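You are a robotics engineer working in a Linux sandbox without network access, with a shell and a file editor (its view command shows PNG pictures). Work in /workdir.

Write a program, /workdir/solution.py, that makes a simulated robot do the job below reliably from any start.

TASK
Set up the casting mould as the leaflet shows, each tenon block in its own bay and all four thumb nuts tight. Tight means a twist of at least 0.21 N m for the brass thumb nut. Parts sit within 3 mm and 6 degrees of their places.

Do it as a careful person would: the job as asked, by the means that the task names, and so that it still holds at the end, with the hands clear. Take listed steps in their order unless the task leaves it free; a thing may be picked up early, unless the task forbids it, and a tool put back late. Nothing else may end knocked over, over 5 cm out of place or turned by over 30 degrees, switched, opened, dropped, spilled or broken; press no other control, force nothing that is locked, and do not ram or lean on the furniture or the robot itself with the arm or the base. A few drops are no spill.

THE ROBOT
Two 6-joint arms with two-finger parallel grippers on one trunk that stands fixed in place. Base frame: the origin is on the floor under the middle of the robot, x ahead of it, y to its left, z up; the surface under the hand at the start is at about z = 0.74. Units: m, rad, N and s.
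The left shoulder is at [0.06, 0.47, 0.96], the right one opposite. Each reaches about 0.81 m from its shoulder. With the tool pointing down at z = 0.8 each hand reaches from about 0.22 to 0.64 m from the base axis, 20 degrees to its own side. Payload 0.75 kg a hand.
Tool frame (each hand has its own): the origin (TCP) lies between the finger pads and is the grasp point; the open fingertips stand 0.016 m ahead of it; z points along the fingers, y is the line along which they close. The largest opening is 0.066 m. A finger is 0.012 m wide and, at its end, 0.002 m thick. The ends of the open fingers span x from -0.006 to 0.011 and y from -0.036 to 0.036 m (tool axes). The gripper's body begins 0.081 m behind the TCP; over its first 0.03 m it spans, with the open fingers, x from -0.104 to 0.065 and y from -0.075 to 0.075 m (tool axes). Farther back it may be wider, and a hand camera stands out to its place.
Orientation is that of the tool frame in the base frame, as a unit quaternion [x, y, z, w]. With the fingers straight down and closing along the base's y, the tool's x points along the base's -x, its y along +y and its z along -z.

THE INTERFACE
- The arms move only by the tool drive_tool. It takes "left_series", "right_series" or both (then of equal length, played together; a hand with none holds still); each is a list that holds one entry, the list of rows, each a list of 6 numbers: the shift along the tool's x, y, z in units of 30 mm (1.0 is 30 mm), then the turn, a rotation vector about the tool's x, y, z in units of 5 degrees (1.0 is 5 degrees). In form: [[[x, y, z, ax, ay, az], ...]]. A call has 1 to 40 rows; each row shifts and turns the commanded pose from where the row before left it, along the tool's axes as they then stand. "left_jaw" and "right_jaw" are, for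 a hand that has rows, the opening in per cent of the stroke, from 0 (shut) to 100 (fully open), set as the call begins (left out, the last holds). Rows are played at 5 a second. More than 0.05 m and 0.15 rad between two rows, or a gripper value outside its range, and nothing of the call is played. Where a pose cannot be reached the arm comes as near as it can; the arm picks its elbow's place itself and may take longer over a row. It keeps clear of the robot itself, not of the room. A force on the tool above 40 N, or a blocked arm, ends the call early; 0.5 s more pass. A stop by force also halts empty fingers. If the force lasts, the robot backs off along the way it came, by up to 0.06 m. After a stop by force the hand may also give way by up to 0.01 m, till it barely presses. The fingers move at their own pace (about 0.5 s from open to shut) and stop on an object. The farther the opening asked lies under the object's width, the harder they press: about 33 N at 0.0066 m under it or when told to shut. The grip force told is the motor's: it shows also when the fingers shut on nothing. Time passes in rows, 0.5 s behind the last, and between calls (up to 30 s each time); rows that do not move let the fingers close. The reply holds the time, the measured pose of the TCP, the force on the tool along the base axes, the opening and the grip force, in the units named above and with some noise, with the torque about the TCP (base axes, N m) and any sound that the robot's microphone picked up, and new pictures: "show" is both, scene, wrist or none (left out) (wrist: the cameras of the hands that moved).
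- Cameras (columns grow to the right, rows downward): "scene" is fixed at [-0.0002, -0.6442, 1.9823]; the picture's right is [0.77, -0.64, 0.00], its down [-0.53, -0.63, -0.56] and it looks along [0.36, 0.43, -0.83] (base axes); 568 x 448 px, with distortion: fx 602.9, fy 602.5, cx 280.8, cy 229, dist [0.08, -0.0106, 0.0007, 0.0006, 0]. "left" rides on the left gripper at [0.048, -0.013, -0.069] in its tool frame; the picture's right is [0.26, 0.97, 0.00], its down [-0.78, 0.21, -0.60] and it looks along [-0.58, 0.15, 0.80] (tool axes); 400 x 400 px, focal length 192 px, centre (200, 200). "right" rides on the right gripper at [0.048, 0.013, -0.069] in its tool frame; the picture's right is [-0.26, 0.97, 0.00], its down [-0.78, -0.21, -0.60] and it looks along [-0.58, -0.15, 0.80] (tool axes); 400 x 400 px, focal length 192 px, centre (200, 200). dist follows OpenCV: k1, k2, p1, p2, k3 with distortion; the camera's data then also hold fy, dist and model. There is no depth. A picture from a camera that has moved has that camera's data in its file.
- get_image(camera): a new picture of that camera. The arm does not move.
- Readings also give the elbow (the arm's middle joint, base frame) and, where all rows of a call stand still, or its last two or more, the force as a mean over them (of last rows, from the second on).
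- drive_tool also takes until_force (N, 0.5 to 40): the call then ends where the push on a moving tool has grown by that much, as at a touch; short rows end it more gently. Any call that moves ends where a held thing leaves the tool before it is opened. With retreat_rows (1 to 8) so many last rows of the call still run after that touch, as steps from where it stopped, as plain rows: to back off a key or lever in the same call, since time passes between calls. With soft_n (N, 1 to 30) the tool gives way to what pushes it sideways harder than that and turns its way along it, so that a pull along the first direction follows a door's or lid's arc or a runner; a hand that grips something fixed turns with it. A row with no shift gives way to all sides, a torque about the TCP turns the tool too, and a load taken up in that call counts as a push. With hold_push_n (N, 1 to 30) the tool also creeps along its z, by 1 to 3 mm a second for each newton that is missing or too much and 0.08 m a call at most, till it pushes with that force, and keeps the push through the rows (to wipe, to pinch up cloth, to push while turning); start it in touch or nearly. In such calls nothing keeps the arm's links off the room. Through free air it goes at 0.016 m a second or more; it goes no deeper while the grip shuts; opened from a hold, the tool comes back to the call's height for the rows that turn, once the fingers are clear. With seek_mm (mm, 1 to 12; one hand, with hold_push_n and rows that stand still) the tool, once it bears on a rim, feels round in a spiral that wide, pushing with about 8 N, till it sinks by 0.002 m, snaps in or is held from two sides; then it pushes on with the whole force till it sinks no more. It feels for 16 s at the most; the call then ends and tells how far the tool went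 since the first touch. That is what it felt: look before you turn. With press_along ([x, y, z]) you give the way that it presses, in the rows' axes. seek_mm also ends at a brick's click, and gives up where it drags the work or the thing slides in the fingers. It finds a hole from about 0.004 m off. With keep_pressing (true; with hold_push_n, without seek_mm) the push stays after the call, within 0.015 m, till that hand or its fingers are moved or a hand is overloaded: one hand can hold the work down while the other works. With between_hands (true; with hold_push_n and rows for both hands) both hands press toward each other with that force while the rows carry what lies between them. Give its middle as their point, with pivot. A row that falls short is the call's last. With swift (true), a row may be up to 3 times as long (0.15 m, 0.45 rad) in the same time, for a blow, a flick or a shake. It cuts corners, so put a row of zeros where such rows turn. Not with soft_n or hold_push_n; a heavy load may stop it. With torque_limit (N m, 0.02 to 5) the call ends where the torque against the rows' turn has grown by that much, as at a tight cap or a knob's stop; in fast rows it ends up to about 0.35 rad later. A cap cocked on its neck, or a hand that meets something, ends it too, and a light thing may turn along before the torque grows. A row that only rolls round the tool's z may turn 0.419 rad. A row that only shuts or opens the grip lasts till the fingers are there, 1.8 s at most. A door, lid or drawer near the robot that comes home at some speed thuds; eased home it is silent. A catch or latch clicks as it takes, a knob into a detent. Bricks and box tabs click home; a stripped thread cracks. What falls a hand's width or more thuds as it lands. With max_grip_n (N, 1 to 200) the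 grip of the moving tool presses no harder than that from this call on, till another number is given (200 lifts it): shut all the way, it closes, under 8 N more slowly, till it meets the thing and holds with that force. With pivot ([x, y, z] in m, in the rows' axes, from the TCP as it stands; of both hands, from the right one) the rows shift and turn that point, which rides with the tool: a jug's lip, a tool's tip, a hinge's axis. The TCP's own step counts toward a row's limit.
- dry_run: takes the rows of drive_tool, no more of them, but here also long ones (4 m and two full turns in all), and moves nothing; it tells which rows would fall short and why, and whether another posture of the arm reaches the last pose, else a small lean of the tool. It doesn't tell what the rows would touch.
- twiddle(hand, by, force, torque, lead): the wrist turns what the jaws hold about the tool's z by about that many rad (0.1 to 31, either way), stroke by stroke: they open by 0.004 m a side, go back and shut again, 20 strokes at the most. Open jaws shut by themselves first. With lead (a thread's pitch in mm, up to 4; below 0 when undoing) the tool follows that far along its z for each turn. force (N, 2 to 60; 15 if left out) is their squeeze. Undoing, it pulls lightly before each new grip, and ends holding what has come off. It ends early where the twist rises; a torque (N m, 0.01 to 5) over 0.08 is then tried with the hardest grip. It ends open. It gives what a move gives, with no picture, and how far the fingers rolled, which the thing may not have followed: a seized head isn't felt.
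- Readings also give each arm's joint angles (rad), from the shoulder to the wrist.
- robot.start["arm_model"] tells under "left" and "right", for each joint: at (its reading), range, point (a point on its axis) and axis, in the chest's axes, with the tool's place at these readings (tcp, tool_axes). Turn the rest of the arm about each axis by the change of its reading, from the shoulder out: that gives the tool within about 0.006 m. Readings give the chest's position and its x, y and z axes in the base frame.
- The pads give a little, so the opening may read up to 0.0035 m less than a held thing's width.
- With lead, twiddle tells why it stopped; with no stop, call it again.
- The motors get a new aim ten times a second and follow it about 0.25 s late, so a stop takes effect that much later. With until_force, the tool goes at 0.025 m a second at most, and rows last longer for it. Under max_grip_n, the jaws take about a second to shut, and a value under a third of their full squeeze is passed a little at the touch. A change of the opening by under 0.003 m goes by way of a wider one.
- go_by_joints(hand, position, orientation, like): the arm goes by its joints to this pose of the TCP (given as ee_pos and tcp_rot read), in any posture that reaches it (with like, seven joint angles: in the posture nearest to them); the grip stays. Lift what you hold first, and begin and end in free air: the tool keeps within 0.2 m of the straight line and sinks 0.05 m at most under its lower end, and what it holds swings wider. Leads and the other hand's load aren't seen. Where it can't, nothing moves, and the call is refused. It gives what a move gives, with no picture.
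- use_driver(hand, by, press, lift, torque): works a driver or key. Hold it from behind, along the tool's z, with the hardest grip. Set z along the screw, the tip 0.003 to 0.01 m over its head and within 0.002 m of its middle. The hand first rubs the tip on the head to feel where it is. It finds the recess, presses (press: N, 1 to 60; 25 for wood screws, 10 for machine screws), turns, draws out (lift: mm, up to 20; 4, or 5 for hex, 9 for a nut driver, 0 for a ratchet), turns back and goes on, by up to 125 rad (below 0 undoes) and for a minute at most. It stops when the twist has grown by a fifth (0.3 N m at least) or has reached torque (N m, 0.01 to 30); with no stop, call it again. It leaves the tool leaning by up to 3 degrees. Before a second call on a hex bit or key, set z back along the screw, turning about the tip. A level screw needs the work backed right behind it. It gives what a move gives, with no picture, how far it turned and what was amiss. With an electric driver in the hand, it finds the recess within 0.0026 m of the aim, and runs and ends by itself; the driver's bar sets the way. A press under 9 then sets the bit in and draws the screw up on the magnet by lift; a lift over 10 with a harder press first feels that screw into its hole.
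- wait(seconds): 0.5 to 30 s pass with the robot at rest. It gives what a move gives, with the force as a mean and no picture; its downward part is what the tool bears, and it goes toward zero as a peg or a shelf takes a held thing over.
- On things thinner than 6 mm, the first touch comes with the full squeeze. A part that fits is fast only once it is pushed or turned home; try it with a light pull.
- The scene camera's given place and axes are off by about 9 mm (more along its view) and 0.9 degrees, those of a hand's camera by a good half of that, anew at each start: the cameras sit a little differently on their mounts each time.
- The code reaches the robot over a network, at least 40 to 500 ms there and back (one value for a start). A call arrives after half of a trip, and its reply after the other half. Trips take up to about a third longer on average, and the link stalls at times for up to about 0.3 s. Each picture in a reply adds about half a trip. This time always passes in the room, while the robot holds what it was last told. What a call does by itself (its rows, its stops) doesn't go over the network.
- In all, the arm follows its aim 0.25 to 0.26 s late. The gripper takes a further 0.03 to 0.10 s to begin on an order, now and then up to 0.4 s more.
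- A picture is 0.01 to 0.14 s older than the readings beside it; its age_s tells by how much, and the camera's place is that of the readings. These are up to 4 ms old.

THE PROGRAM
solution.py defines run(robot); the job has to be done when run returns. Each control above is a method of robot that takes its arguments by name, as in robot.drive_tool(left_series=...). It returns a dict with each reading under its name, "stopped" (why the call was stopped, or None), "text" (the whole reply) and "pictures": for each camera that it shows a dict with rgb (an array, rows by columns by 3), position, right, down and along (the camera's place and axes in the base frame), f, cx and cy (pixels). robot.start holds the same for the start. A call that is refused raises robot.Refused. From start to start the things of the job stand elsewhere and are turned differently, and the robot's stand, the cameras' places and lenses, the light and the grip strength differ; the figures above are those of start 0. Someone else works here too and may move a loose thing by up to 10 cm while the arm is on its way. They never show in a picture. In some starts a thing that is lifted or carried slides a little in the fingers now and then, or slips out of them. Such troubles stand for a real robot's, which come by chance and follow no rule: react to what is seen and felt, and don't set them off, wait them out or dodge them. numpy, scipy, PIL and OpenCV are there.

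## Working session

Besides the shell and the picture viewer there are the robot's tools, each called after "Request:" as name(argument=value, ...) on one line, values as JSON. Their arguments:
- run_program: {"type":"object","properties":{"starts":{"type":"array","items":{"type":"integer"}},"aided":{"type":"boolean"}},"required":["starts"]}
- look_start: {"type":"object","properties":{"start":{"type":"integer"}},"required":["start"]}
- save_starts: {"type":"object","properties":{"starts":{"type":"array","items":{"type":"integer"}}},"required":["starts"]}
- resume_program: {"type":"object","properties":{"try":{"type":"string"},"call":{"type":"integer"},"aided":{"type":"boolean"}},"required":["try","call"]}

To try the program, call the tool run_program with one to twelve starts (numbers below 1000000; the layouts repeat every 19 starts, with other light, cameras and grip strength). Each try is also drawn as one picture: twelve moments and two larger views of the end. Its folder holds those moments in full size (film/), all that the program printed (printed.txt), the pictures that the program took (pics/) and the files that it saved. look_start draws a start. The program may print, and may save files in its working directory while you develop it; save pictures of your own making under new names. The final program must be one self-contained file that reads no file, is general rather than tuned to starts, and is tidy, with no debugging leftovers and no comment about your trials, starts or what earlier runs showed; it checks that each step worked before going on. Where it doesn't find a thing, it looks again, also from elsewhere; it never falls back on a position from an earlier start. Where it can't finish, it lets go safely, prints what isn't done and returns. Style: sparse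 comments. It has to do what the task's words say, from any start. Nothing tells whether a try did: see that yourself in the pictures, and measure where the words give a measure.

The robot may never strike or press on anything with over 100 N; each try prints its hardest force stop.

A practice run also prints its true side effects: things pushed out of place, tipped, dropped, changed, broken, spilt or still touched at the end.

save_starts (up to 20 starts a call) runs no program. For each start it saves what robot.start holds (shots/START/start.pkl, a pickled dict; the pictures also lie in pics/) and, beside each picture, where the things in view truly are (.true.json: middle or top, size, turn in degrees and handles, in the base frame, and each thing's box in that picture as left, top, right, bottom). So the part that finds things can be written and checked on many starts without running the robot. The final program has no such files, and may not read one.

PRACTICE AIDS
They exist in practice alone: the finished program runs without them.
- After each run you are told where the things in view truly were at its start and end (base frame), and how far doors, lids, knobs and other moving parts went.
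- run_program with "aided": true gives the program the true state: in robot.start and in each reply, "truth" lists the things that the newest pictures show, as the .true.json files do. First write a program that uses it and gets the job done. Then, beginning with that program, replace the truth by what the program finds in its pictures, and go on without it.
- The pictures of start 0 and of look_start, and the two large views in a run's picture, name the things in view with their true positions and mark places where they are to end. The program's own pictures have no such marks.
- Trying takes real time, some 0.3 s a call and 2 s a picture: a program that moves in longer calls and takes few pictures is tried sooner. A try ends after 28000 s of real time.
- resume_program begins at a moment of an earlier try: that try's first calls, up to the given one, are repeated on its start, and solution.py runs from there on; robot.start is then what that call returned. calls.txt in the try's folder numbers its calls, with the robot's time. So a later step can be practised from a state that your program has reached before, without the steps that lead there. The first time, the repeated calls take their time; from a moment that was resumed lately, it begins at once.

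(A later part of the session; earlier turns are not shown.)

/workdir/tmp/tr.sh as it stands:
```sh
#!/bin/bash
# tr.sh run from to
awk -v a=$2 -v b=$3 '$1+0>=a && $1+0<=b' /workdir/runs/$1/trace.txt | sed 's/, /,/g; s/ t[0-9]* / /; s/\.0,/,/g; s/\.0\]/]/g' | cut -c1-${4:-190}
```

Request:
run_program(starts=[32,33,34,35,36,37,38,39,40,41,42,43], aided=true)

```text
start 32: the program ran to its end; ended at 2822 s after 1420 calls; force stops 0; side effects: none; picture: runs/030_start32/film.png
truly, at the start (base frame, m): red tenon block middle [0.713, -0.224, 0.756], turned -160.0 degrees; green tenon block middle [0.54, -0.23, 0.768], turned 176.0 degrees; blue tenon block middle [0.318, -0.261, 0.756], turned -46.0 degrees; yellow end wall middle [0.581, 0.327, 0.775], turned -90.0 degrees; yellow end wall middle [0.628, 0.327, 0.775], turned -90.0 degrees; white bay wall middle [0.397, 0.327, 0.773], turned -90.0 degrees; white bay wall middle [0.442, 0.327, 0.773], turned -90.0 degrees; white bay wall middle [0.487, 0.327, 0.773], turned -90.0 degrees; white bay wall middle [0.532, 0.327, 0.773], turned -90.0 degrees; aluminium clamp bar middle [0.51, -0.077, 0.768], turned -90.0 degrees; aluminium clamp bar middle [0.51, -0.133, 0.768], turned -90.0 degrees; thick red washer middle [0.432, -0.316, 0.751], turned 36.0 degrees; thick red washer middle [0.614, -0.297, 0.756], turned 99.0 degrees; thick red washer middle [0.53, -0.35, 0.744], turned 48.0 degrees; thick red washer middle [0.356, -0.026, 0.744], turned -29.0 degrees; brass thumb nut middle [0.338, -0.091, 0.748], turned 36.0 degrees
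truly, at the end (base frame, m): red tenon block middle [0.479, 0.108, 0.785], turned 88.0 degrees; green tenon block middle [0.525, 0.107, 0.785], turned -91.0 degrees; blue tenon block middle [0.57, 0.106, 0.785], turned 88.0 degrees; yellow end wall middle [0.521, -0.023, 0.792], turned 179.0 degrees; yellow end wall middle [0.525, 0.144, 0.792], turned -2.0 degrees; white bay wall middle [0.454, 0.061, 0.795], turned -92.0 degrees; white bay wall middle [0.592, 0.058, 0.795], turned -91.0 degrees; white bay wall middle [0.5, 0.06, 0.795], turned -92.0 degrees; white bay wall middle [0.546, 0.059, 0.795], turned -92.0 degrees; aluminium clamp bar middle [0.524, 0.103, 0.823], turned -92.0 degrees; aluminium clamp bar middle [0.522, 0.019, 0.822], turned -92.0 degrees; thick red washer middle [0.618, 0.015, 0.832], turned -17.0 degrees; thick red washer middle [0.426, 0.021, 0.832], turned 138.0 degrees; thick red washer middle [0.62, 0.1, 0.832], turned -43.0 degrees; brass thumb nut middle [0.62, 0.1, 0.845], turned -91.0 degrees; brass thumb nut middle [0.428, 0.105, 0.847], turned -57.0 degrees
seated 19 stages [3, 3, 3, 3] troubles 8 cpu 162

start 33: the program ran to its end; ended at 2044 s after 1044 calls; force stops 1, the hardest at 40 N; side effects: none; picture: runs/030_start33/film.png
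truly, at the start (base frame, m): red tenon block middle [0.506, -0.404, 0.756], turned -29.0 degrees; green tenon block middle [0.353, -0.104, 0.756], turned -70.0 degrees; blue tenon block middle [0.4, -0.28, 0.763], turned -170.0 degrees; yellow end wall middle [0.631, 0.277, 0.775], turned -90.0 degrees; yellow end wall middle [0.678, 0.277, 0.775], turned -90.0 degrees; white bay wall middle [0.447, 0.277, 0.773], turned -90.0 degrees; white bay wall middle [0.492, 0.277, 0.773], turned -90.0 degrees; white bay wall middle [0.537, 0.277, 0.773], turned -90.0 degrees; white bay wall middle [0.582, 0.277, 0.773], turned -90.0 degrees; aluminium clamp bar middle [0.56, -0.127, 0.768], turned -90.0 degrees; aluminium clamp bar middle [0.56, -0.183, 0.768], turned -90.0 degrees; thick red washer middle [0.306, -0.176, 0.744], turned 87.0 degrees; thick red washer middle [0.578, -0.291, 0.756], turned -145.0 degrees; thick red washer middle [0.518, -0.265, 0.756], turned -106.0 degrees; thick red washer middle [0.405, -0.078, 0.744], turned -88.0 degrees; brass thumb nut middle [0.473, -0.327, 0.76], turned 81.0 degrees
truly, at the end (base frame, m): red tenon block middle [0.519, 0.074, 0.785], turned 86.0 degrees; green tenon block middle [0.565, 0.07, 0.785], turned -94.0 degrees; blue tenon block middle [0.611, 0.067, 0.785], turned 85.0 degrees; yellow end wall middle [0.555, -0.059, 0.792], turned 176.0 degrees; yellow end wall middle [0.567, 0.106, 0.792], turned -4.0 degrees; white bay wall middle [0.63, 0.019, 0.795], turned -94.0 degrees; white bay wall middle [0.584, 0.022, 0.795], turned -94.0 degrees; white bay wall middle [0.538, 0.025, 0.795], turned -94.0 degrees; white bay wall middle [0.492, 0.028, 0.795], turned -94.0 degrees; aluminium clamp bar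 middle [0.565, 0.066, 0.822], turned -94.0 degrees; aluminium clamp bar middle [0.557, -0.017, 0.822], turned -94.0 degrees; thick red washer middle [0.462, -0.01, 0.832], turned -4.0 degrees; thick red washer middle [0.653, -0.024, 0.832], turned 152.0 degrees; thick red washer middle [0.469, 0.073, 0.833], turned -145.0 degrees; thick red washer middle [0.66, 0.06, 0.832], turned -119.0 degrees; brass thumb nut middle [0.462, -0.011, 0.846], turned -60.0 degrees
seated 19 stages [1, 1, 1, 1] troubles 6 cpu 128

start 34: the program ran to its end; ended at 1754 s after 824 calls; force stops 0; side effects: none; picture: runs/030_start34/film.png
truly, at the start (base frame, m): red tenon block middle [0.331, -0.261, 0.756], turned 15.0 degrees; green tenon block middle [0.59, -0.303, 0.756], turned -156.0 degrees; blue tenon block middle [0.446, -0.28, 0.762], turned 124.0 degrees; yellow end wall middle [0.581, 0.377, 0.775], turned -90.0 degrees; yellow end wall middle [0.628, 0.377, 0.775], turned -90.0 degrees; white bay wall middle [0.397, 0.377, 0.773], turned -90.0 degrees; white bay wall middle [0.442, 0.377, 0.773], turned -90.0 degrees; white bay wall middle [0.487, 0.377, 0.773], turned -90.0 degrees; white bay wall middle [0.532, 0.377, 0.773], turned -90.0 degrees; aluminium clamp bar middle [0.51, -0.027, 0.768], turned -90.0 degrees; aluminium clamp bar middle [0.51, -0.083, 0.768], turned -90.0 degrees; thick red washer middle [0.584, -0.253, 0.756], turned -2.0 degrees; thick red washer middle [0.627, -0.185, 0.756], turned 145.0 degrees; thick red washer middle [0.446, -0.19, 0.756], turned 170.0 degrees; thick red washer middle [0.409, -0.149, 0.756], turned -40.0 degrees; brass thumb nut middle [0.68, -0.155, 0.748], turned -165.0 degrees
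truly, at the end (base frame, m): red tenon block middle [0.453, 0.168, 0.785], turned 90.0 degrees; green tenon block middle [0.499, 0.168, 0.785], turned -90.0 degrees; blue tenon block middle [0.544, 0.168, 0.785], turned -91.0 degrees; yellow end wall middle [0.497, 0.038, 0.792], turned 180.0 degrees; yellow end wall middle [0.499, 0.204, 0.792], turned 0.0 degrees; white bay wall middle [0.567, 0.122, 0.795], turned 90.0 degrees; white bay wall middle [0.475, 0.121, 0.795], turned -91.0 degrees; white bay wall middle [0.429, 0.122, 0.795], turned -90.0 degrees; white bay wall middle [0.521, 0.121, 0.795], turned -90.0 degrees; aluminium clamp bar middle [0.499, 0.163, 0.822], turned -90.0 degrees; aluminium clamp bar middle [0.497, 0.08, 0.822], turned 90.0 degrees; thick red washer middle [0.402, 0.08, 0.832], turned 176.0 degrees; thick red washer middle [0.593, 0.079, 0.832], turned -98.0 degrees; thick red washer middle [0.594, 0.163, 0.832], turned -53.0 degrees; brass thumb nut middle [0.676, -0.119, 0.748], turned -161.0 degrees; brass thumb nut middle [0.402, 0.164, 0.847], turned -124.0 degrees
seated 18 stages [1, 1, 1, 0] troubles 5 cpu 133

start 35: the program ran to its end; ended at 3096 s after 1422 calls; force stops 1, the hardest at 40 N; side effects: none; picture: runs/030_start35/film.png
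truly, at the start (base frame, m): red tenon block middle [0.35, -0.256, 0.763], turned 141.0 degrees; green tenon block middle [0.525, -0.394, 0.756], turned -29.0 degrees; blue tenon block middle [0.335, -0.376, 0.756], turned 88.0 degrees; yellow end wall middle [0.581, 0.277, 0.775], turned -90.0 degrees; yellow end wall middle [0.628, 0.277, 0.775], turned -90.0 degrees; white bay wall middle [0.397, 0.277, 0.773], turned -90.0 degrees; white bay wall middle [0.442, 0.277, 0.773], turned -90.0 degrees; white bay wall middle [0.487, 0.277, 0.773], turned -90.0 degrees; white bay wall middle [0.532, 0.277, 0.773], turned -90.0 degrees; aluminium clamp bar middle [0.353, -0.105, 0.746], turned 0.0 degrees; aluminium clamp bar middle [0.51, -0.183, 0.768], turned -90.0 degrees; thick red washer middle [0.704, -0.314, 0.744], turned -84.0 degrees; thick red washer middle [0.422, -0.413, 0.744], turned 53.0 degrees; thick red washer middle [0.28, -0.046, 0.744], turned 24.0 degrees; thick red washer middle [0.481, -0.341, 0.756], turned 171.0 degrees; brass thumb nut middle [0.627, -0.241, 0.76], turned -134.0 degrees
truly, at the end (base frame, m): red tenon block middle [0.465, 0.085, 0.785], turned 70.0 degrees; green tenon block middle [0.508, 0.069, 0.785], turned -110.0 degrees; blue tenon block middle [0.551, 0.054, 0.785], turned -109.0 degrees; yellow end wall middle [0.465, -0.053, 0.792], turned 161.0 degrees; yellow end wall middle [0.52, 0.103, 0.792], turned -19.0 degrees; white bay wall middle [0.514, 0.017, 0.795], turned 71.0 degrees; white bay wall middle [0.557, 0.002, 0.795], turned -110.0 degrees; white bay wall middle [0.428, 0.048, 0.795], turned -110.0 degrees; white bay wall middle [0.471, 0.033, 0.795], turned -110.0 degrees; aluminium clamp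 bar middle [0.478, -0.015, 0.823], turned -110.0 degrees; aluminium clamp bar middle [0.507, 0.064, 0.822], turned -109.0 degrees; thick red washer middle [0.388, 0.017, 0.832], turned -15.0 degrees; thick red washer middle [0.598, 0.033, 0.832], turned 77.0 degrees; brass thumb nut middle [0.388, 0.017, 0.844], turned 66.0 degrees; brass thumb nut middle [0.416, 0.096, 0.845], turned -88.0 degrees; brass thumb nut middle [0.597, 0.033, 0.845], turned 98.0 degrees
seated 19 stages [3, 3, 3, 3] troubles 5 cpu 195

start 36: the program ran to its end; ended at 279 s after 142 calls; force stops 0; side effects: none; picture: runs/030_start36/film.png
truly, at the start (base frame, m): red tenon block middle [0.371, -0.052, 0.756], turned 75.0 degrees; green tenon block middle [0.479, -0.282, 0.768], turned -176.0 degrees; blue tenon block middle [0.74, -0.277, 0.756], turned 164.0 degrees; yellow end wall middle [0.631, 0.277, 0.775], turned -90.0 degrees; yellow end wall middle [0.739, 0.328, 0.763], turned 98.0 degrees; white bay wall middle [0.447, 0.277, 0.773], turned -90.0 degrees; white bay wall middle [0.492, 0.277, 0.773], turned -90.0 degrees; white bay wall middle [0.537, 0.277, 0.773], turned -90.0 degrees; white bay wall middle [0.582, 0.277, 0.773], turned -90.0 degrees; aluminium clamp bar middle [0.56, -0.127, 0.768], turned -90.0 degrees; aluminium clamp bar middle [0.56, -0.183, 0.768], turned -90.0 degrees; thick red washer middle [0.545, -0.403, 0.744], turned -176.0 degrees; thick red washer middle [0.641, -0.351, 0.756], turned 87.0 degrees; thick red washer middle [0.552, -0.225, 0.756], turned -149.0 degrees; thick red washer middle [0.483, -0.373, 0.744], turned -87.0 degrees; brass thumb nut middle [0.374, -0.269, 0.748], turned 93.0 degrees
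truly, at the end (base frame, m): red tenon block middle [0.371, -0.052, 0.756], turned 75.0 degrees; green tenon block middle [0.479, -0.282, 0.768], turned -176.0 degrees; blue tenon block middle [0.74, -0.277, 0.756], turned 164.0 degrees; yellow end wall middle [0.631, 0.277, 0.775], turned -90.0 degrees; yellow end wall middle [0.739, 0.328, 0.763], turned 98.0 degrees; white bay wall middle [0.447, 0.277, 0.773], turned -90.0 degrees; white bay wall middle [0.492, 0.277, 0.773], turned -90.0 degrees; white bay wall middle [0.537, 0.277, 0.773], turned -90.0 degrees; white bay wall middle [0.582, 0.277, 0.773], turned -90.0 degrees; aluminium clamp bar middle [0.56, -0.127, 0.768], turned -90.0 degrees; aluminium clamp bar middle [0.56, -0.183, 0.768], turned -90.0 degrees; thick red washer middle [0.545, -0.403, 0.744], turned -176.0 degrees; thick red washer middle [0.641, -0.351, 0.756], turned 87.0 degrees; thick red washer middle [0.552, -0.225, 0.756], turned -149.0 degrees; thick red washer middle [0.483, -0.373, 0.744], turned -87.0 degrees; brass thumb nut middle [0.374, -0.269, 0.748], turned 93.0 degrees
seated 0 stages [0, 0, 0, 0] troubles 5 cpu 27

start 37: the program ran to its end; ended at 2891 s after 1302 calls; force stops 0; side effects: none; picture: runs/030_start37/film.png
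truly, at the start (base frame, m): red tenon block middle [0.375, -0.146, 0.756], turned 126.0 degrees; green tenon block middle [0.388, -0.377, 0.756], turned -48.0 degrees; blue tenon block middle [0.763, -0.323, 0.756], turned -167.0 degrees; yellow end wall middle [0.631, 0.277, 0.775], turned -90.0 degrees; yellow end wall middle [0.678, 0.277, 0.775], turned -90.0 degrees; white bay wall middle [0.447, 0.277, 0.773], turned -90.0 degrees; white bay wall middle [0.492, 0.277, 0.773], turned -90.0 degrees; white bay wall middle [0.537, 0.277, 0.773], turned -90.0 degrees; white bay wall middle [0.582, 0.277, 0.773], turned -90.0 degrees; aluminium clamp bar middle [0.56, -0.127, 0.768], turned -90.0 degrees; aluminium clamp bar middle [0.393, -0.224, 0.756], turned 97.0 degrees; thick red washer middle [0.591, -0.35, 0.756], turned -5.0 degrees; thick red washer middle [0.585, -0.392, 0.744], turned 97.0 degrees; thick red washer middle [0.351, -0.285, 0.744], turned 140.0 degrees; thick red washer middle [0.663, -0.234, 0.756], turned -116.0 degrees; brass thumb nut middle [0.549, -0.254, 0.76], turned -179.0 degrees
truly, at the end (base frame, m): red tenon block middle [0.536, 0.07, 0.785], turned 78.0 degrees; green tenon block middle [0.582, 0.06, 0.785], turned 78.0 degrees; blue tenon block middle [0.626, 0.051, 0.785], turned 78.0 degrees; yellow end wall middle [0.554, -0.066, 0.792], turned 168.0 degrees; yellow end wall middle [0.589, 0.096, 0.792], turned -12.0 degrees; white bay wall middle [0.639, 0.0, 0.795], turned -102.0 degrees; white bay wall middle [0.594, 0.01, 0.795], turned -102.0 degrees; white bay wall middle [0.504, 0.029, 0.795], turned -102.0 degrees; white bay wall middle [0.549, 0.019, 0.795], turned -102.0 degrees; aluminium clamp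 bar middle [0.563, -0.026, 0.822], turned -102.0 degrees; aluminium clamp bar middle [0.581, 0.056, 0.822], turned -103.0 degrees; thick red washer middle [0.487, 0.077, 0.833], turned 82.0 degrees; thick red washer middle [0.469, -0.006, 0.832], turned 53.0 degrees; thick red washer middle [0.656, -0.047, 0.832], turned -175.0 degrees; brass thumb nut middle [0.469, -0.006, 0.845], turned 109.0 degrees; brass thumb nut middle [0.657, -0.046, 0.845], turned -54.0 degrees
seated 19 stages [2, 2, 2, 2] troubles 5 cpu 181

start 38: the program ran to its end; ended at 2357 s after 1191 calls; force stops 0; side effects: none; picture: runs/030_start38/film.png
truly, at the start (base frame, m): red tenon block middle [0.364, -0.402, 0.756], turned -94.0 degrees; green tenon block middle [0.306, -0.285, 0.756], turned -5.0 degrees; blue tenon block middle [0.551, -0.379, 0.762], turned -38.0 degrees; yellow end wall middle [0.691, 0.346, 0.763], turned -97.0 degrees; yellow end wall middle [0.628, 0.277, 0.775], turned -90.0 degrees; white bay wall middle [0.397, 0.277, 0.773], turned -90.0 degrees; white bay wall middle [0.442, 0.277, 0.773], turned -90.0 degrees; white bay wall middle [0.487, 0.277, 0.773], turned -90.0 degrees; white bay wall middle [0.532, 0.277, 0.773], turned -90.0 degrees; aluminium clamp bar middle [0.51, -0.127, 0.768], turned -90.0 degrees; aluminium clamp bar middle [0.51, -0.183, 0.768], turned -90.0 degrees; thick red washer middle [0.54, -0.438, 0.744], turned -108.0 degrees; thick red washer middle [0.581, -0.305, 0.756], turned -110.0 degrees; thick red washer middle [0.729, -0.25, 0.744], turned -62.0 degrees; thick red washer middle [0.754, -0.343, 0.744], turned -60.0 degrees; brass thumb nut middle [0.686, -0.32, 0.748], turned -171.0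 degrees
truly, at the end (base frame, m): red tenon block middle [0.463, 0.068, 0.785], turned 87.0 degrees; green tenon block middle [0.509, 0.066, 0.785], turned -92.0 degrees; blue tenon block middle [0.555, 0.065, 0.785], turned 88.0 degrees; yellow end wall middle [0.511, 0.103, 0.792], turned -2.0 degrees; yellow end wall middle [0.504, -0.063, 0.792], turned 178.0 degrees; white bay wall middle [0.53, 0.018, 0.795], turned 87.0 degrees; white bay wall middle [0.576, 0.017, 0.795], turned -92.0 degrees; white bay wall middle [0.439, 0.022, 0.795], turned -92.0 degrees; white bay wall middle [0.485, 0.02, 0.795], turned -92.0 degrees; aluminium clamp bar middle [0.51, 0.062, 0.822], turned -92.0 degrees; aluminium clamp bar middle [0.506, -0.023, 0.822], turned -93.0 degrees; thick red washer middle [0.602, -0.027, 0.832], turned -139.0 degrees; thick red washer middle [0.605, 0.058, 0.832], turned -111.0 degrees; thick red washer middle [0.41, -0.018, 0.832], turned 40.0 degrees; thick red washer middle [0.414, 0.066, 0.833], turned -54.0 degrees; brass thumb nut middle [0.41, -0.018, 0.845], turned 169.0 degrees
seated 19 stages [3, 3, 3, 3] troubles 4 cpu 124

start 39: the program ran to its end; ended at 2867 s after 1281 calls; force stops 0; side effects: none; picture: runs/030_start39/film.png
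truly, at the start (base frame, m): red tenon block middle [0.307, -0.15, 0.756], turned -5.0 degrees; green tenon block middle [0.391, -0.24, 0.768], turned 58.0 degrees; blue tenon block middle [0.521, -0.268, 0.768], turned -22.0 degrees; yellow end wall middle [0.581, 0.277, 0.775], turned -90.0 degrees; yellow end wall middle [0.628, 0.277, 0.775], turned -90.0 degrees; white bay wall middle [0.397, 0.277, 0.773], turned -90.0 degrees; white bay wall middle [0.442, 0.277, 0.773], turned -90.0 degrees; white bay wall middle [0.487, 0.277, 0.773], turned -90.0 degrees; white bay wall middle [0.532, 0.277, 0.773], turned -90.0 degrees; aluminium clamp bar middle [0.51, -0.127, 0.768], turned -90.0 degrees; aluminium clamp bar middle [0.51, -0.183, 0.768], turned -90.0 degrees; thick red washer middle [0.409, -0.327, 0.756], turned -58.0 degrees; thick red washer middle [0.497, -0.409, 0.744], turned 18.0 degrees; thick red washer middle [0.466, -0.333, 0.756], turned 65.0 degrees; thick red washer middle [0.425, -0.438, 0.744], turned -112.0 degrees; brass thumb nut middle [0.343, -0.377, 0.748], turned -104.0 degrees
truly, at the end (base frame, m): red tenon block middle [0.443, 0.071, 0.785], turned 79.0 degrees; green tenon block middle [0.487, 0.062, 0.785], turned -101.0 degrees; blue tenon block middle [0.532, 0.053, 0.785], turned 79.0 degrees; yellow end wall middle [0.463, -0.065, 0.792], turned 169.0 degrees; yellow end wall middle [0.494, 0.098, 0.792], turned -11.0 degrees; white bay wall middle [0.501, 0.012, 0.795], turned 79.0 degrees; white bay wall middle [0.546, 0.003, 0.795], turned -101.0 degrees; white bay wall middle [0.411, 0.029, 0.795], turned -101.0 degrees; white bay wall middle [0.456, 0.02, 0.795], turned -101.0 degrees; aluminium clamp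 bar middle [0.487, 0.059, 0.822], turned -101.0 degrees; aluminium clamp bar middle [0.471, -0.024, 0.822], turned -101.0 degrees; thick red washer middle [0.393, 0.077, 0.832], turned 45.0 degrees; thick red washer middle [0.564, -0.044, 0.832], turned 86.0 degrees; thick red washer middle [0.58, 0.04, 0.832], turned -82.0 degrees; thick red washer middle [0.377, -0.006, 0.832], turned -6.0 degrees; brass thumb nut middle [0.376, -0.006, 0.845], turned 83.0 degrees
seated 19 stages [3, 3, 3, 3] troubles 3 cpu 128

start 40: the program ran to its end; ended at 886 s after 450 calls; force stops 0; side effects: none; picture: runs/030_start40/film.png
truly, at the start (base frame, m): red tenon block middle [0.401, -0.195, 0.768], turned 93.0 degrees; green tenon block middle [0.46, -0.172, 0.768], turned -60.0 degrees; blue tenon block middle [0.701, -0.173, 0.756], turned -110.0 degrees; yellow end wall middle [0.581, 0.377, 0.775], turned -90.0 degrees; yellow end wall middle [0.629, 0.462, 0.775], turned -91.0 degrees; white bay wall middle [0.397, 0.377, 0.773], turned -90.0 degrees; white bay wall middle [0.442, 0.377, 0.773], turned -90.0 degrees; white bay wall middle [0.487, 0.377, 0.773], turned -90.0 degrees; white bay wall middle [0.532, 0.377, 0.773], turned -90.0 degrees; aluminium clamp bar middle [0.51, -0.027, 0.768], turned -90.0 degrees; aluminium clamp bar middle [0.562, -0.277, 0.746], turned 88.0 degrees; thick red washer middle [0.327, -0.14, 0.744], turned 8.0 degrees; thick red washer middle [0.539, -0.065, 0.756], turned -102.0 degrees; thick red washer middle [0.417, -0.097, 0.756], turned -11.0 degrees; thick red washer middle [0.564, -0.188, 0.756], turned -40.0 degrees; brass thumb nut middle [0.359, -0.024, 0.751], turned 128.0 degrees
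truly, at the end (base frame, m): red tenon block middle [0.45, 0.178, 0.785], turned 90.0 degrees; green tenon block middle [0.495, 0.179, 0.785], turned -89.0 degrees; blue tenon block middle [0.542, 0.179, 0.785], turned 90.0 degrees; yellow end wall middle [0.497, 0.049, 0.792], turned -179.0 degrees; yellow end wall middle [0.495, 0.216, 0.792], turned 0.0 degrees; white bay wall middle [0.564, 0.133, 0.795], turned 90.0 degrees; white bay wall middle [0.473, 0.132, 0.795], turned -90.0 degrees; white bay wall middle [0.427, 0.131, 0.795], turned -90.0 degrees; white bay wall middle [0.519, 0.132, 0.795], turned -90.0 degrees; aluminium clamp bar middle [0.496, 0.174, 0.822], turned -90.0 degrees; aluminium clamp bar middle [0.59, -0.258, 0.746], turned 90.0 degrees; thick red washer middle [0.327, -0.14, 0.744], turned 8.0 degrees; thick red washer middle [0.54, -0.055, 0.756], turned -102.0 degrees; thick red washer middle [0.419, -0.087, 0.756], turned -10.0 degrees; thick red washer middle [0.566, -0.178, 0.756], turned -40.0 degrees; brass thumb nut middle [0.36, -0.022, 0.751], turned 134.0 degrees
seated 10 stages [0, 0, 0, 0] troubles 7 cpu 138

start 41: the program ran to its end; ended at 2157 s after 1071 calls; force stops 0; side effects: none; picture: runs/030_start41/film.png
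truly, at the start (base frame, m): red tenon block middle [0.497, -0.4, 0.756], turned 165.0 degrees; green tenon block middle [0.31, -0.202, 0.756], turned -18.0 degrees; blue tenon block middle [0.349, -0.338, 0.762], turned 165.0 degrees; yellow end wall middle [0.581, 0.277, 0.775], turned -90.0 degrees; yellow end wall middle [0.628, 0.277, 0.775], turned -90.0 degrees; white bay wall middle [0.397, 0.277, 0.773], turned -90.0 degrees; white bay wall middle [0.442, 0.277, 0.773], turned -90.0 degrees; white bay wall middle [0.487, 0.277, 0.773], turned -90.0 degrees; white bay wall middle [0.532, 0.277, 0.773], turned -90.0 degrees; aluminium clamp bar middle [0.51, -0.127, 0.768], turned -90.0 degrees; aluminium clamp bar middle [0.51, -0.183, 0.768], turned -90.0 degrees; thick red washer middle [0.363, -0.152, 0.751], turned 21.0 degrees; thick red washer middle [0.412, -0.356, 0.756], turned -108.0 degrees; thick red washer middle [0.49, -0.325, 0.756], turned -70.0 degrees; thick red washer middle [0.337, -0.277, 0.744], turned -117.0 degrees; brass thumb nut middle [0.338, -0.055, 0.748], turned 172.0 degrees
truly, at the end (base frame, m): red tenon block middle [0.447, 0.068, 0.785], turned 86.0 degrees; green tenon block middle [0.493, 0.065, 0.785], turned -94.0 degrees; blue tenon block middle [0.538, 0.061, 0.785], turned -94.0 degrees; yellow end wall middle [0.483, -0.064, 0.792], turned 176.0 degrees; yellow end wall middle [0.495, 0.101, 0.792], turned -4.0 degrees; white bay wall middle [0.512, 0.016, 0.795], turned 86.0 degrees; white bay wall middle [0.557, 0.013, 0.795], turned -94.0 degrees; white bay wall middle [0.42, 0.023, 0.795], turned -94.0 degrees; white bay wall middle [0.466, 0.02, 0.795], turned -94.0 degrees; aluminium clamp bar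 middle [0.491, 0.06, 0.822], turned -94.0 degrees; aluminium clamp bar middle [0.485, -0.023, 0.822], turned -94.0 degrees; thick red washer middle [0.587, 0.054, 0.832], turned -134.0 degrees; thick red washer middle [0.396, 0.068, 0.833], turned 13.0 degrees; thick red washer middle [0.581, -0.03, 0.832], turned 13.0 degrees; thick red washer middle [0.39, -0.017, 0.832], turned 154.0 degrees; brass thumb nut middle [0.587, 0.054, 0.845], turned 100.0 degrees
seated 19 stages [3, 3, 3, 3] troubles 0 cpu 107

start 42: the program ran to its end; ended at 2897 s after 1406 calls; force stops 1, the hardest at 42 N; side effects: none; picture: runs/030_start42/film.png
truly, at the start (base frame, m): red tenon block middle [0.35, -0.262, 0.756], turned 158.0 degrees; green tenon block middle [0.425, -0.238, 0.768], turned -82.0 degrees; blue tenon block middle [0.561, -0.252, 0.768], turned -113.0 degrees; yellow end wall middle [0.631, 0.277, 0.775], turned -90.0 degrees; yellow end wall middle [0.678, 0.277, 0.775], turned -90.0 degrees; white bay wall middle [0.447, 0.277, 0.773], turned -90.0 degrees; white bay wall middle [0.492, 0.277, 0.773], turned -90.0 degrees; white bay wall middle [0.537, 0.277, 0.773], turned -90.0 degrees; white bay wall middle [0.582, 0.277, 0.773], turned -90.0 degrees; aluminium clamp bar middle [0.56, -0.127, 0.768], turned -90.0 degrees; aluminium clamp bar middle [0.665, -0.415, 0.746], turned -85.0 degrees; thick red washer middle [0.411, -0.355, 0.75], turned -130.0 degrees; thick red washer middle [0.326, -0.162, 0.744], turned 98.0 degrees; thick red washer middle [0.534, -0.173, 0.756], turned -130.0 degrees; thick red washer middle [0.337, 0.018, 0.744], turned 109.0 degrees; brass thumb nut middle [0.734, -0.262, 0.748],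 turned -41.0 degrees
truly, at the end (base frame, m): red tenon block middle [0.506, 0.065, 0.785], turned -93.0 degrees; green tenon block middle [0.552, 0.063, 0.785], turned 87.0 degrees; blue tenon block middle [0.597, 0.061, 0.785], turned -93.0 degrees; yellow end wall middle [0.545, -0.067, 0.792], turned 177.0 degrees; yellow end wall middle [0.553, 0.099, 0.792], turned -3.0 degrees; white bay wall middle [0.617, 0.013, 0.795], turned -93.0 degrees; white bay wall middle [0.571, 0.015, 0.795], turned -93.0 degrees; white bay wall middle [0.48, 0.02, 0.795], turned -93.0 degrees; white bay wall middle [0.526, 0.017, 0.795], turned -93.0 degrees; aluminium clamp bar middle [0.552, 0.059, 0.822], turned -93.0 degrees; aluminium clamp bar middle [0.547, -0.025, 0.822], turned -93.0 degrees; thick red washer middle [0.642, -0.031, 0.833], turned 114.0 degrees; thick red washer middle [0.451, -0.021, 0.832], turned 25.0 degrees; thick red washer middle [0.456, 0.064, 0.833], turned -155.0 degrees; thick red washer middle [0.647, 0.054, 0.832], turned 73.0 degrees; brass thumb nut middle [0.451, -0.02, 0.845], turned -115.0 degrees
seated 19 stages [3, 3, 3, 3] troubles 5 cpu 147

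start 43: the program ran to its end; ended at 1398 s after 636 calls; force stops 0; side effects: none; picture: runs/030_start43/film.png
truly, at the start (base frame, m): red tenon block middle [0.424, -0.304, 0.756], turned 106.0 degrees; green tenon block middle [0.602, -0.299, 0.756], turned -129.0 degrees; blue tenon block middle [0.569, -0.199, 0.768], turned -168.0 degrees; yellow end wall middle [0.673, 0.186, 0.763], turned -93.0 degrees; yellow end wall middle [0.702, 0.443, 0.763], turned 69.0 degrees; white bay wall middle [0.397, 0.377, 0.773], turned -90.0 degrees; white bay wall middle [0.442, 0.377, 0.773], turned -90.0 degrees; white bay wall middle [0.487, 0.377, 0.773], turned -90.0 degrees; white bay wall middle [0.532, 0.377, 0.773], turned -90.0 degrees; aluminium clamp bar middle [0.268, -0.085, 0.746], turned 164.0 degrees; aluminium clamp bar middle [0.51, -0.083, 0.768], turned -90.0 degrees; thick red washer middle [0.498, -0.126, 0.756], turned -110.0 degrees; thick red washer middle [0.632, -0.234, 0.756], turned 160.0 degrees; thick red washer middle [0.724, -0.197, 0.744], turned -12.0 degrees; thick red washer middle [0.542, -0.269, 0.744], turned -44.0 degrees; brass thumb nut middle [0.32, -0.263, 0.748], turned -111.0 degrees
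truly, at the end (base frame, m): red tenon block middle [0.448, 0.168, 0.785], turned 90.0 degrees; green tenon block middle [0.494, 0.169, 0.785], turned 90.0 degrees; blue tenon block middle [0.56, 0.169, 0.79], turned 91.0 degrees; yellow end wall middle [0.268, 0.24, 0.763], turned 120.0 degrees; yellow end wall middle [0.494, 0.039, 0.792], turned -180.0 degrees; white bay wall middle [0.269, 0.323, 0.761], turned -60.0 degrees; white bay wall middle [0.442, 0.377, 0.773], turned -90.0 degrees; white bay wall middle [0.487, 0.377, 0.773], turned -90.0 degrees; white bay wall middle [0.271, 0.413, 0.761], turned 120.0 degrees; aluminium clamp bar middle [0.268, -0.085, 0.746], turned 164.0 degrees; aluminium clamp bar middle [0.51, -0.083, 0.768], turned -90.0 degrees; thick red washer middle [0.498, -0.126, 0.756], turned -110.0 degrees; thick red washer middle [0.632, -0.234, 0.756], turned 160.0 degrees; thick red washer middle [0.724, -0.197, 0.744], turned -12.0 degrees; thick red washer middle [0.542, -0.269, 0.744], turned -44.0 degrees; brass thumb nut middle [0.32, -0.263, 0.748], turned -111.0 degrees
seated 3 stages [0, 0, 0, 0] troubles 4 cpu 188
```

```bash
cd /workdir; for s in 32 33 34 35 36 37 38 39 40 41 42 43; do echo "== $s"; grep -h "TROUBLE\|Traceback\|Error\|NOT SEATED\|PRINT Not" runs/030_start$s/trace.txt | cut -c1-170; done
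```

```text
== 32
401 t693 TROUBLE the clamp bar does not go in
533 t911 TROUBLE the clamp bar does not go in
662 t1130 TROUBLE the washer cannot be put in as it is held
945 t1772 TROUBLE the left arm stopped in row 7 (left hand): the held thing left the tool; the com
1028 t1999 TROUBLE the left arm stopped in row 12 (left hand): the held thing left the tool; the co
1042 t2032 TROUBLE the left arm stopped in row 27 (left hand): the held thing left the tool; the co
1057 t2064 TROUBLE the left arm stopped in row 25 (left hand): the held thing left the tool; the co
1178 t2386 TROUBLE the nut does not show on its stud
== 33
408 t684 TROUBLE the left arm stopped in row 1 (left hand): FORCE 40 N (the readings are from aft
974 t1908 TROUBLE the nut does not show on its stud
990 t1939 TROUBLE something is in the way of the left hand
1005 t1970 TROUBLE something is in the way of the left hand
1020 t2000 TROUBLE something is in the way of the left hand
1034 t2025 TROUBLE something is in the way of the left hand
1044 t2044 PRINT Not done: the thumb nut at (96, 42) mm on the plate is loose.
1044 t2044 PRINT Not done: the thumb nut at (96, -42) mm on the plate is loose.
1044 t2044 PRINT Not done: the thumb nut at (-96, 42) mm on the plate is loose.
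1044 t2044 PRINT Not done: the thumb nut at (-96, -42) mm on the plate is loose.
== 34
762 t1604 TROUBLE the fingers did not get down round the thumb nut
786 t1654 TROUBLE the fingers did not get down round the thumb nut
803 t1690 TROUBLE the fingers did not close on the thumb nut
812 t1713 TROUBLE no thumb nut is found within reach
817 t1730 TROUBLE no thumb nut is found within reach
824 t1754 PRINT Not done: the thumb nut at (96, 42) mm on the plate is loose.
824 t1754 PRINT Not done: the thumb nut at (96, -42) mm on the plate is loose.
824 t1754 PRINT Not done: the thumb nut at (-96, 42) mm on the plate is loose.
824 t1754 PRINT Not done: the thumb nut at (-96, -42) mm on the plate is not in place.
== 35
365 t763 TROUBLE the fingers did not close on the clamp bar
382 t809 TROUBLE the fingers did not close on the clamp bar
399 t868 TROUBLE the fingers did not close on the clamp bar
713 t1531  NOT SEATED thumb nut at (96, -42) mm on the plate [0.38, 0.54][0.41, 0.58] [2.1, 1.5, -2.4][1.3, 1.9, -0.0] fit0.54
743 t1578  NOT SEATED thumb nut at (96, -42) mm on the plate [0.45, 0.58][0.47, 0.61] [0.2, -1.8, -2.5][1.5, 1.9, 0.0] fit0.58
789 t1650  NOT SEATED thumb nut at (96, -42) mm on the plate [0.45, 0.57][0.48, 0.61] [1.6, 1.0, -2.1][0.9, 2.3, -0.0] fit0.57
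827 t1708  NOT SEATED thumb nut at (96, -42) mm on the plate [0.44, 0.59][0.47, 0.62] [1.8, 1.0, -2.0][0.6, 2.0, -0.0] fit0.59
836 t1725 TROUBLE the right arm stopped in row 7 (right hand): FORCE 40 N (the readings are from a
889 t1821  NOT SEATED thumb nut at (96, -42) mm on the plate [0.36, 0.52][0.42, 0.59] [1.6, 1.1, -2.3][1.1, 2.1, -0.0] fit0.52
1116 t2435 TROUBLE the nut does not show on its stud
== 36
45 t87 TROUBLE the fingers did not get down round the blue tenon block
67 t130 TROUBLE the fingers did not get down round the blue tenon block
89 t173 TROUBLE the fingers did not get down round the blue tenon block
111 t215 TROUBLE the fingers did not get down round the blue tenon block
134 t259 TROUBLE the fingers did not get down round the blue tenon block
142 t279 PRINT Not done: the blue tenon block at (46, 47) mm on the plate is not in place.
142 t279 PRINT Not done: the green tenon block at (0, 47) mm on the plate is not in place.
142 t279 PRINT Not done: the red tenon block at (-46, 47) mm on the plate is not in place.
142 t279 PRINT Not done: the end wall at (0, -83) mm on the plate is not in place.
142 t279 PRINT Not done: the end wall at (0, 83) mm on the plate is not in place.
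142 t279 PRINT Not done: the bay wall at (69, 0) mm on the plate is not in place.
142 t279 PRINT Not done: the bay wall at (23, 0) mm on the plate is not in place.
142 t279 PRINT Not done: the bay wall at (-23, 0) mm on the plate is not in place.
142 t279 PRINT Not done: the bay wall at (-69, 0) mm on the plate is not in place.
142 t279 PRINT Not done: the clamp bar at (0, 42) mm on the plate is not in place.
142 t279 PRINT Not done: the clamp bar at (0, -42) mm on the plate is not in place.
142 t279 PRINT Not done: the washer at (96, 42) mm on the plate is not in place.
142 t279 PRINT Not done: the washer at (96, -42) mm on the plate is not in place.
142 t279 PRINT Not done: the washer at (-96, 42) mm on the plate is not in place.
142 t279 PRINT Not done: the washer at (-96, -42) mm on the plate is not in place.
142 t279 PRINT Not done: the thumb nut at (96, 42) mm on the plate is not in place.
142 t279 PRINT Not done: the thumb nut at (96, -42) mm on the plate is not in place.
142 t279 PRINT Not done: the thumb nut at (-96, 42) mm on the plate is not in place.
142 t279 PRINT Not done: the thumb nut at (-96, -42) mm on the plate is not in place.
== 37
1066 t2394 TROUBLE the left arm stopped in row 8 (left hand): the held thing left the tool; the com
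1282 t2835 TROUBLE the nut does not show on its stud
1289 t2851 TROUBLE no hand has room to turn the nut
1295 t2868 TROUBLE no hand has room to turn the nut
1301 t2886 TROUBLE no hand has room to turn the nut
== 38
890 t1817 TROUBLE the nut does not show on its stud
921 t1882 TROUBLE something is in the way of the right hand
1123 t2235 TROUBLE something is in the way of the right hand
1147 t2274 TROUBLE the right arm stopped in row 7 (right hand): the held thing left the tool; the c
== 39
1015 t2310 TROUBLE the right arm stopped in row 8 (right hand): the held thing left the tool; the c
1026 t2334 TROUBLE the nut does not show on its stud
1236 t2775 TROUBLE something is in the way of the left hand
== 40
44 t100 TROUBLE the fingers did not get down round the blue tenon block
64 t148 TROUBLE the fingers did not get down round the blue tenon block
378 t720 TROUBLE the clamp bar has slipped out of the fingers
395 t763 TROUBLE the fingers did not close on the clamp bar
411 t800 TROUBLE the fingers did not close on the clamp bar
428 t836 TROUBLE the fingers did not close on the clamp bar
443 t869 TROUBLE the fingers did not close on the clamp bar
450 t886 PRINT Not done: the clamp bar at (0, -42) mm on the plate is not in place.
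450 t886 PRINT Not done: the washer at (96, 42) mm on the plate is not in place.
450 t886 PRINT Not done: the washer at (96, -42) mm on the plate is not in place.
450 t886 PRINT Not done: the washer at (-96, 42) mm on the plate is not in place.
450 t886 PRINT Not done: the washer at (-96, -42) mm on the plate is not in place.
450 t886 PRINT Not done: the thumb nut at (96, 42) mm on the plate is not in place.
450 t886 PRINT Not done: the thumb nut at (96, -42) mm on the plate is not in place.
450 t886 PRINT Not done: the thumb nut at (-96, 42) mm on the plate is not in place.
450 t886 PRINT Not done: the thumb nut at (-96, -42) mm on the plate is not in place.
== 41
== 42
136 t246 TROUBLE the blue tenon block does not go in
142 t258 TROUBLE the left arm stopped in row 4 (left hand): FORCE 42 N (the readings are from aft
208 t376 TROUBLE the left arm stopped in row 8 (left hand): the held thing left the tool; the com
641 t1146 TROUBLE the washer cannot be put in as it is held
1066 t2142 TROUBLE the right arm stopped in row 5 (right hand): the held thing left the tool; the c
== 43
349 t718  NOT SEATED end wall at (0, 83) mm on the plate [0.05, 0.16, 0.59][0.04, 0.2, 0.69] [1.5, 54.2, -17.0][0.0, -0.1, 178.7] fit0.59
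385 t803 TROUBLE the end wall cannot be put in as it is held
403 t842  NOT SEATED blue tenon block at (46, 47) mm on the plate [0.02, 0.14, 0.1][-0.41, -0.33, 0.06] [26.9, -0.3, 11.2][3.0, -29.9, 0.9] fit0.10
417 t882 TROUBLE the fingers did not close on the bay wall
550 t1169 TROUBLE something is in the way of the left hand
569 t1208  NOT SEATED blue tenon block at (46, 47) mm on the plate [0.02, 0.14, 0.15][-0.38, -0.3, 0.13] [25.4, 0.3, 14.8][-26.7, 55.0, -47.3] fit0.15
605 t1312 TROUBLE the fingers did not close on the bay wall
636 t1397 PRINT Not done: the blue tenon block at (46, 47) mm on the plate is not in place.
636 t1397 PRINT Not done: the end wall at (0, 83) mm on the plate is not in place.
636 t1397 PRINT Not done: the bay wall at (69, 0) mm on the plate is not in place.
636 t1397 PRINT Not done: the bay wall at (23, 0) mm on the plate is not in place.
636 t1397 PRINT Not done: the bay wall at (-23, 0) mm on the plate is not in place.
636 t1397 PRINT Not done: the bay wall at (-69, 0) mm on the plate is not in place.
636 t1397 PRINT Not done: the clamp bar at (0, 42) mm on the plate is not in place.
636 t1397 PRINT Not done: the clamp bar at (0, -42) mm on the plate is not in place.
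636 t1397 PRINT Not done: the washer at (96, 42) mm on the plate is not in place.
636 t1397 PRINT Not done: the washer at (96, -42) mm on the plate is not in place.
636 t1397 PRINT Not done: the washer at (-96, 42) mm on the plate is not in place.
636 t1397 PRINT Not done: the washer at (-96, -42) mm on the plate is not in place.
636 t1397 PRINT Not done: the thumb nut at (96, 42) mm on the plate is not in place.
636 t1397 PRINT Not done: the thumb nut at (96, -42) mm on the plate is not in place.
636 t1397 PRINT Not done: the thumb nut at (-96, 42) mm on the plate is not in place.
636 t1397 PRINT Not done: the thumb nut at (-96, -42) mm on the plate is not in place.
```

```bash
cd /workdir && tmp/tr.sh 030_start33 935 1044 150 | cut -c1-150; echo; tmp/tr.sh 030_start37 1255 1302 150
```

```text
935   turn 5 42 tw0.06 Mz0.04 F[-11,6,2] w42.2 g0stops so far: 1,the hardest at 40 N end [2,2,-4.8] back [-3.3,1.3,-5.2]
937   turn 5 42 tw0.04 Mz0.02 F[-14,9,2] w42.2 g0stops so far: 1,the hardest at 40 N end [0.9,3.3,-9] back [-3.5,2.8,-7.9]
938  look#248 cam [0.65] dr [0.5] pl [-0.2,-0.3,-0.3]
938   gap 0.4 [0.1,0]
940   turn 5 0 tw0.07 Mz0.03 F[-26,15,6] w28.3 g33stops so far: 1,the hardest at 40 N end [-1.4,1.9,-7.8] back [-3.4,3.1,-8.7]
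941  look#249 cam [0.62] dr [0.5] pl [-0.2,-0.3,-0.3]
941   gap 0.27 [-0,0.7]
943   turn 5 0 tw0.12 Mz0.09 F[-24,15,6] w28.2 g33stops so far: 1,the hardest at 40 N end [-1.4,2.3,-8.2] back [-3.9,2.9,-9.7]
944  look#250 cam [0.61] dr [0.6] pl [-0.2,-0.3,-0.3]
944   gap 0.16 [-0,0.4]
946   turn 5 0 tw0.05 Mz0.02 F[-20,12,5] w28.2 g33stops so far: 1,the hardest at 40 N end [-1.4,2.9,-9.7] back [-4,2.6,-9.6]
947  look#251 cam [0.62] dr [0.4] pl [-0.2,-0.3,-0.3]
947   gap -0.06 [-0.1,0.3]
949   turn 5 0 tw0.09 Mz0.06 F[-19,11,4] w28.3 g33stops so far: 1,the hardest at 40 N end [-0.4,2.8,-9] back [-3.9,3.3,-9.7]
950  look#252 cam [0.61] dr [0.6] pl [-0.2,-0.3,-0.3]
950   gap -0.05 [-0.1,0.3]
952   turn 5 0 tw0.06 Mz0.03 F[-24,15,4] w28.1 g33stops so far: 1,the hardest at 40 N end [-0.9,4.6,-10.3] back [-3.3,4.1,-8.7]
953  look#253 cam [0.59] dr [0.5] pl [-0.2,-0.3,-0.3]
953   gap 0.12 [-0,0.4]
955   turn 5 0 tw0.12 Mz0.08 F[-27,16,5] w28.2 g32stops so far: 1,the hardest at 40 N end [-1.2,4.7,-9.7] back [-3.7,3.2,-8.7]
956  look#254 cam [0.6] dr [0.6] pl [-0.2,-0.3,-0.3]
956   gap 0.12 [-0,0.5]
958   turn 5 0 tw0.11 Mz0.07 F[-27,16,8] w28.1 g33stops so far: 1,the hardest at 40 N end [-0.1,5,-8] back [-4.1,3.4,-10.6]
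959  look#255 cam [0.59] dr [0.5] pl [-0.2,-0.3,-0.3]
959   gap 0.11 [-0,0.2]
961   turn 5 0 tw0.27 Mz0.23 F[-25,14,4] w25.5 g33stops so far: 1,the hardest at 40 N end [-0.8,6,-12.2] back [-4,3.7,-10.4]
962  look#256 cam [0.59] dr [0.5] pl [-0.2,-0.3,-0.3]
962   gap 0.32 [0.2,-0.1]
964   turn 5 0 tw0.32 Mz0.28 F[-26,16,4] w14.1 g33stops so far: 1,the hardest at 40 N end [-0.9,8.1,-14] back [-4.5,4.2,-10]
965  look#257 cam [0.53] dr [0.5] pl [-0.2,-0.3,-0.3]
965   gap 1.01 [0.2,0.2]
967   turn 5 0 tw0.09 Mz0.04 F[-27,14,4] w0.1 g25stops so far: 1,the hardest at 40 N end [-6.9,0.3,-14.5] back [-4.5,3.8,-11.5]
968  look#258 cam [0.33] dr [0.8] pl [-0.2,-0.3,-0.3]
968   gap 0.19 [0,0.2]
970   turn 5 0 tw0.10 Mz0.08 F[-16,10,2] w0.0 g26stops so far: 1,the hardest at 40 N end [-0.5,6.2,-12.8] back [-4.7,4.1,-11.7]
971  look#259 cam [0.28] dr [0] pl [-0.2,-0.3,-0.3]
971   gap 0.7 [-0,-0]
973   turn 5 0 tw0.06 Mz0.03 F[-19,10,4] w0.0 g23stops so far: 1,the hardest at 40 N end [-0.6,4.1,-10.4] back [-4.9,4.8,-12.1]
974  look#260 cam [0.28] dr [0] pl [-0.2,-0.3,-0.3]
974 TROUBLE the nut does not show on its stud
974 recover
980  look#261 cam [0.38] dr [0.4] pl [15.3,3.5,-4.2]
983  look#262 cam [0.52] dr [0.4] pl [15.3,2.2,-4.4]
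983 SNAP tighten thumb nut at (96,42) mm on the plate
983 NUT L /52 arc45
986  look#263 cam [0.54] dr [0.2] pl [15.3,2.2,-4.4]
986   gap -0.49 [0.2,-0.1]
990 TROUBLE something is in the way of the left hand
990 recover
996  look#264 cam [0.59] dr [0.6] pl [15.1,2.3,-4.2]
999  look#265 cam [0.58] dr [0.3] pl [15.3,2.3,-4.3]
999 SNAP tighten thumb nut at (96,42) mm on the plate
999 NUT L /52 arc45
1002  look#266 cam [0.52] dr [0.3] pl [15.3,2.3,-4.3]
1002   gap -0.5 [0.1,-0.1]
1005 TROUBLE something is in the way of the left hand
1005 recover
1011  look#267 cam [0.55] dr [0.6] pl [15.2,2.3,-4.2]
1014  look#268 cam [0.58] dr [0.3] pl [15.4,2.2,-4.3]
1014 SNAP tighten thumb nut at (96,42) mm on the plate
1014 NUT L /52 arc45
1017  look#269 cam [0.53] dr [0.3] pl [15.4,2.2,-4.3]
1017   gap -0.68 [0.2,0]
1020 TROUBLE something is in the way of the left hand
1020 recover
1026  look#270 cam [0.53] dr [0.6] pl [16.3,6.6,-3.5]
1028  look#271 cam [0.47] dr [0.4] pl [15.4,3,-4.2]
1028 SNAP tighten thumb nut at (96,42) mm on the plate
1028 NUT L /52 arc45
1030  look#272 cam [0.53] dr [0.2] pl [15.4,3,-4.2]
1030   gap -0.49 [0.1,-0.5]
1034 TROUBLE something is in the way of the left hand
1034 recover
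1040  look#273 cam [0.55] dr [0.6] pl [15.2,2.6,-4.1]
1043  look#274 cam [0.6] dr [0.5] pl [15.3,2.4,-4.2]
1043 SNAP end
1044 PRINT Not done: the thumb nut at (96,42) mm on the plate is loose.
1044 PRINT Not done: the thumb nut at (96,-42) mm on the plate is loose.
1044 PRINT Not done: the thumb nut at (-96,42) mm on the plate is loose.
1044 PRINT Not done: the thumb nut at (-96,-42) mm on the plate is loose.

1256  land [3.9,2.3,2.3,2.7]
1258   turn 5 42 tw0.20 Mz0.14 F[-16,8,5] w42.5 g0 end [4.1,6.3,-0.9] back [-0.3,-1.6,3.9]
1260   turn 5 42 tw0.18 Mz0.13 F[-15,8,4] w42.5 g0 end [3.6,6.2,-2.8] back [-0.8,-0.8,-0.6]
1261  look#338 cam [0.49] dr [1.8] pl [7.5,-6.2,-6.3]
1261   gap -1.55 [0.1,0.2]
1263   turn 5 0 tw0.36 Mz0.29 F[-17,8,5] w29.3 g25 end [1.7,1.2,0.5] back [-0.6,-1.4,0.5]
1264  look#339 cam [0.49] dr [1.7] pl [7.5,-6.2,-6.3]
1264   gap -1.44 [0.1,0.1]
1266   turn 5 0 tw0.36 Mz0.30 F[-15,8,6] w29.3 g25 end [1.4,1.2,1.8] back [-0.8,0.7,0.6]
1267  look#340 cam [0.52] dr [1.6] pl [7.5,-6.2,-6.3]
1267   gap -1.21 [0.1,-0]
1269   turn 5 0 tw0.36 Mz0.29 F[-16,7,6] w29.1 g25 end [1.3,1.7,1.3] back [0.3,-1,1.6]
1270  look#341 cam [0.52] dr [1.8] pl [7.5,-6.2,-6.3]
1270   gap -1.31 [0.1,0]
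1272   turn 5 0 tw0.28 Mz0.22 F[-15,7,5] w29.2 g24 end [2.2,0.4,3.6] back [-0.6,-0.7,0]
1273  look#342 cam [0.5] dr [1.6] pl [7.5,-6.2,-6.3]
1273   gap -1.32 [0.1,0]
1275   turn 5 0 tw0.41 Mz0.33 F[-24,14,9] w28.2 g25 end [0.8,3.2,0.7] back [0.7,1.1,-1]
1276  look#343 cam [0.5] dr [1.6] pl [7.5,-6.2,-6.3]
1276   gap -1.12 [0.1,0.1]
1278   turn 5 0 tw0.49 Mz0.41 F[-24,14,9] w24.9 g25 end [1.6,5.1,0.4] back [-0.2,1.8,0.6]
1279  look#344 cam [0.32] dr [1.6] pl [7.5,-6.2,-6.3]
1279   gap -0.52 [0,0.1]
1281   turn 5 0 tw0.25 Mz0.15 F[-25,14,10] w0.0 g13 end [-0.7,-1.1,5.4] back [-0.4,-0.5,1.5]
1282  look#345 cam [0.07] dr [0] pl [7.5,-6.2,-6.3]
1282 TROUBLE the nut does not show on its stud
1282 recover
1286  look#346 cam [0.39] dr [1.9] pl [24.3,-7.3,-12.1]
1289  look#347 cam [0.42] dr [1.2] pl [24.4,-6.2,-12.1]
1289 SNAP tighten thumb nut at (96,42) mm on the plate
1289 TROUBLE no hand has room to turn the nut
1289 recover
1292  look#348 cam [0.48] dr [1.9] pl [24.3,-7.2,-12.2]
1295  look#349 cam [0.42] dr [0.8] pl [25.2,-4.7,-12.1]
1295 SNAP tighten thumb nut at (96,42) mm on the plate
1295 TROUBLE no hand has room to turn the nut
1295 recover
1298  look#350 cam [0.47] dr [1.9] pl [24.3,-7.3,-12.2]
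1301  look#351 cam [0.46] dr [1.8] pl [23.8,-5,-11.6]
1301 SNAP tighten thumb nut at (96,42) mm on the plate
1301 TROUBLE no hand has room to turn the nut
1301 SNAP end
1302 PRINT The thumb nut at (96,42) mm on the plate is tight at 0.36 N m.
1302 PRINT The thumb nut at (96,-42) mm on the plate is tight at 0.37 N m.
1302 PRINT The thumb nut at (-96,42) mm on the plate is tight at 0.30 N m.
1302 PRINT The thumb nut at (-96,-42) mm on the plate is tight at 0.25 N m.
```

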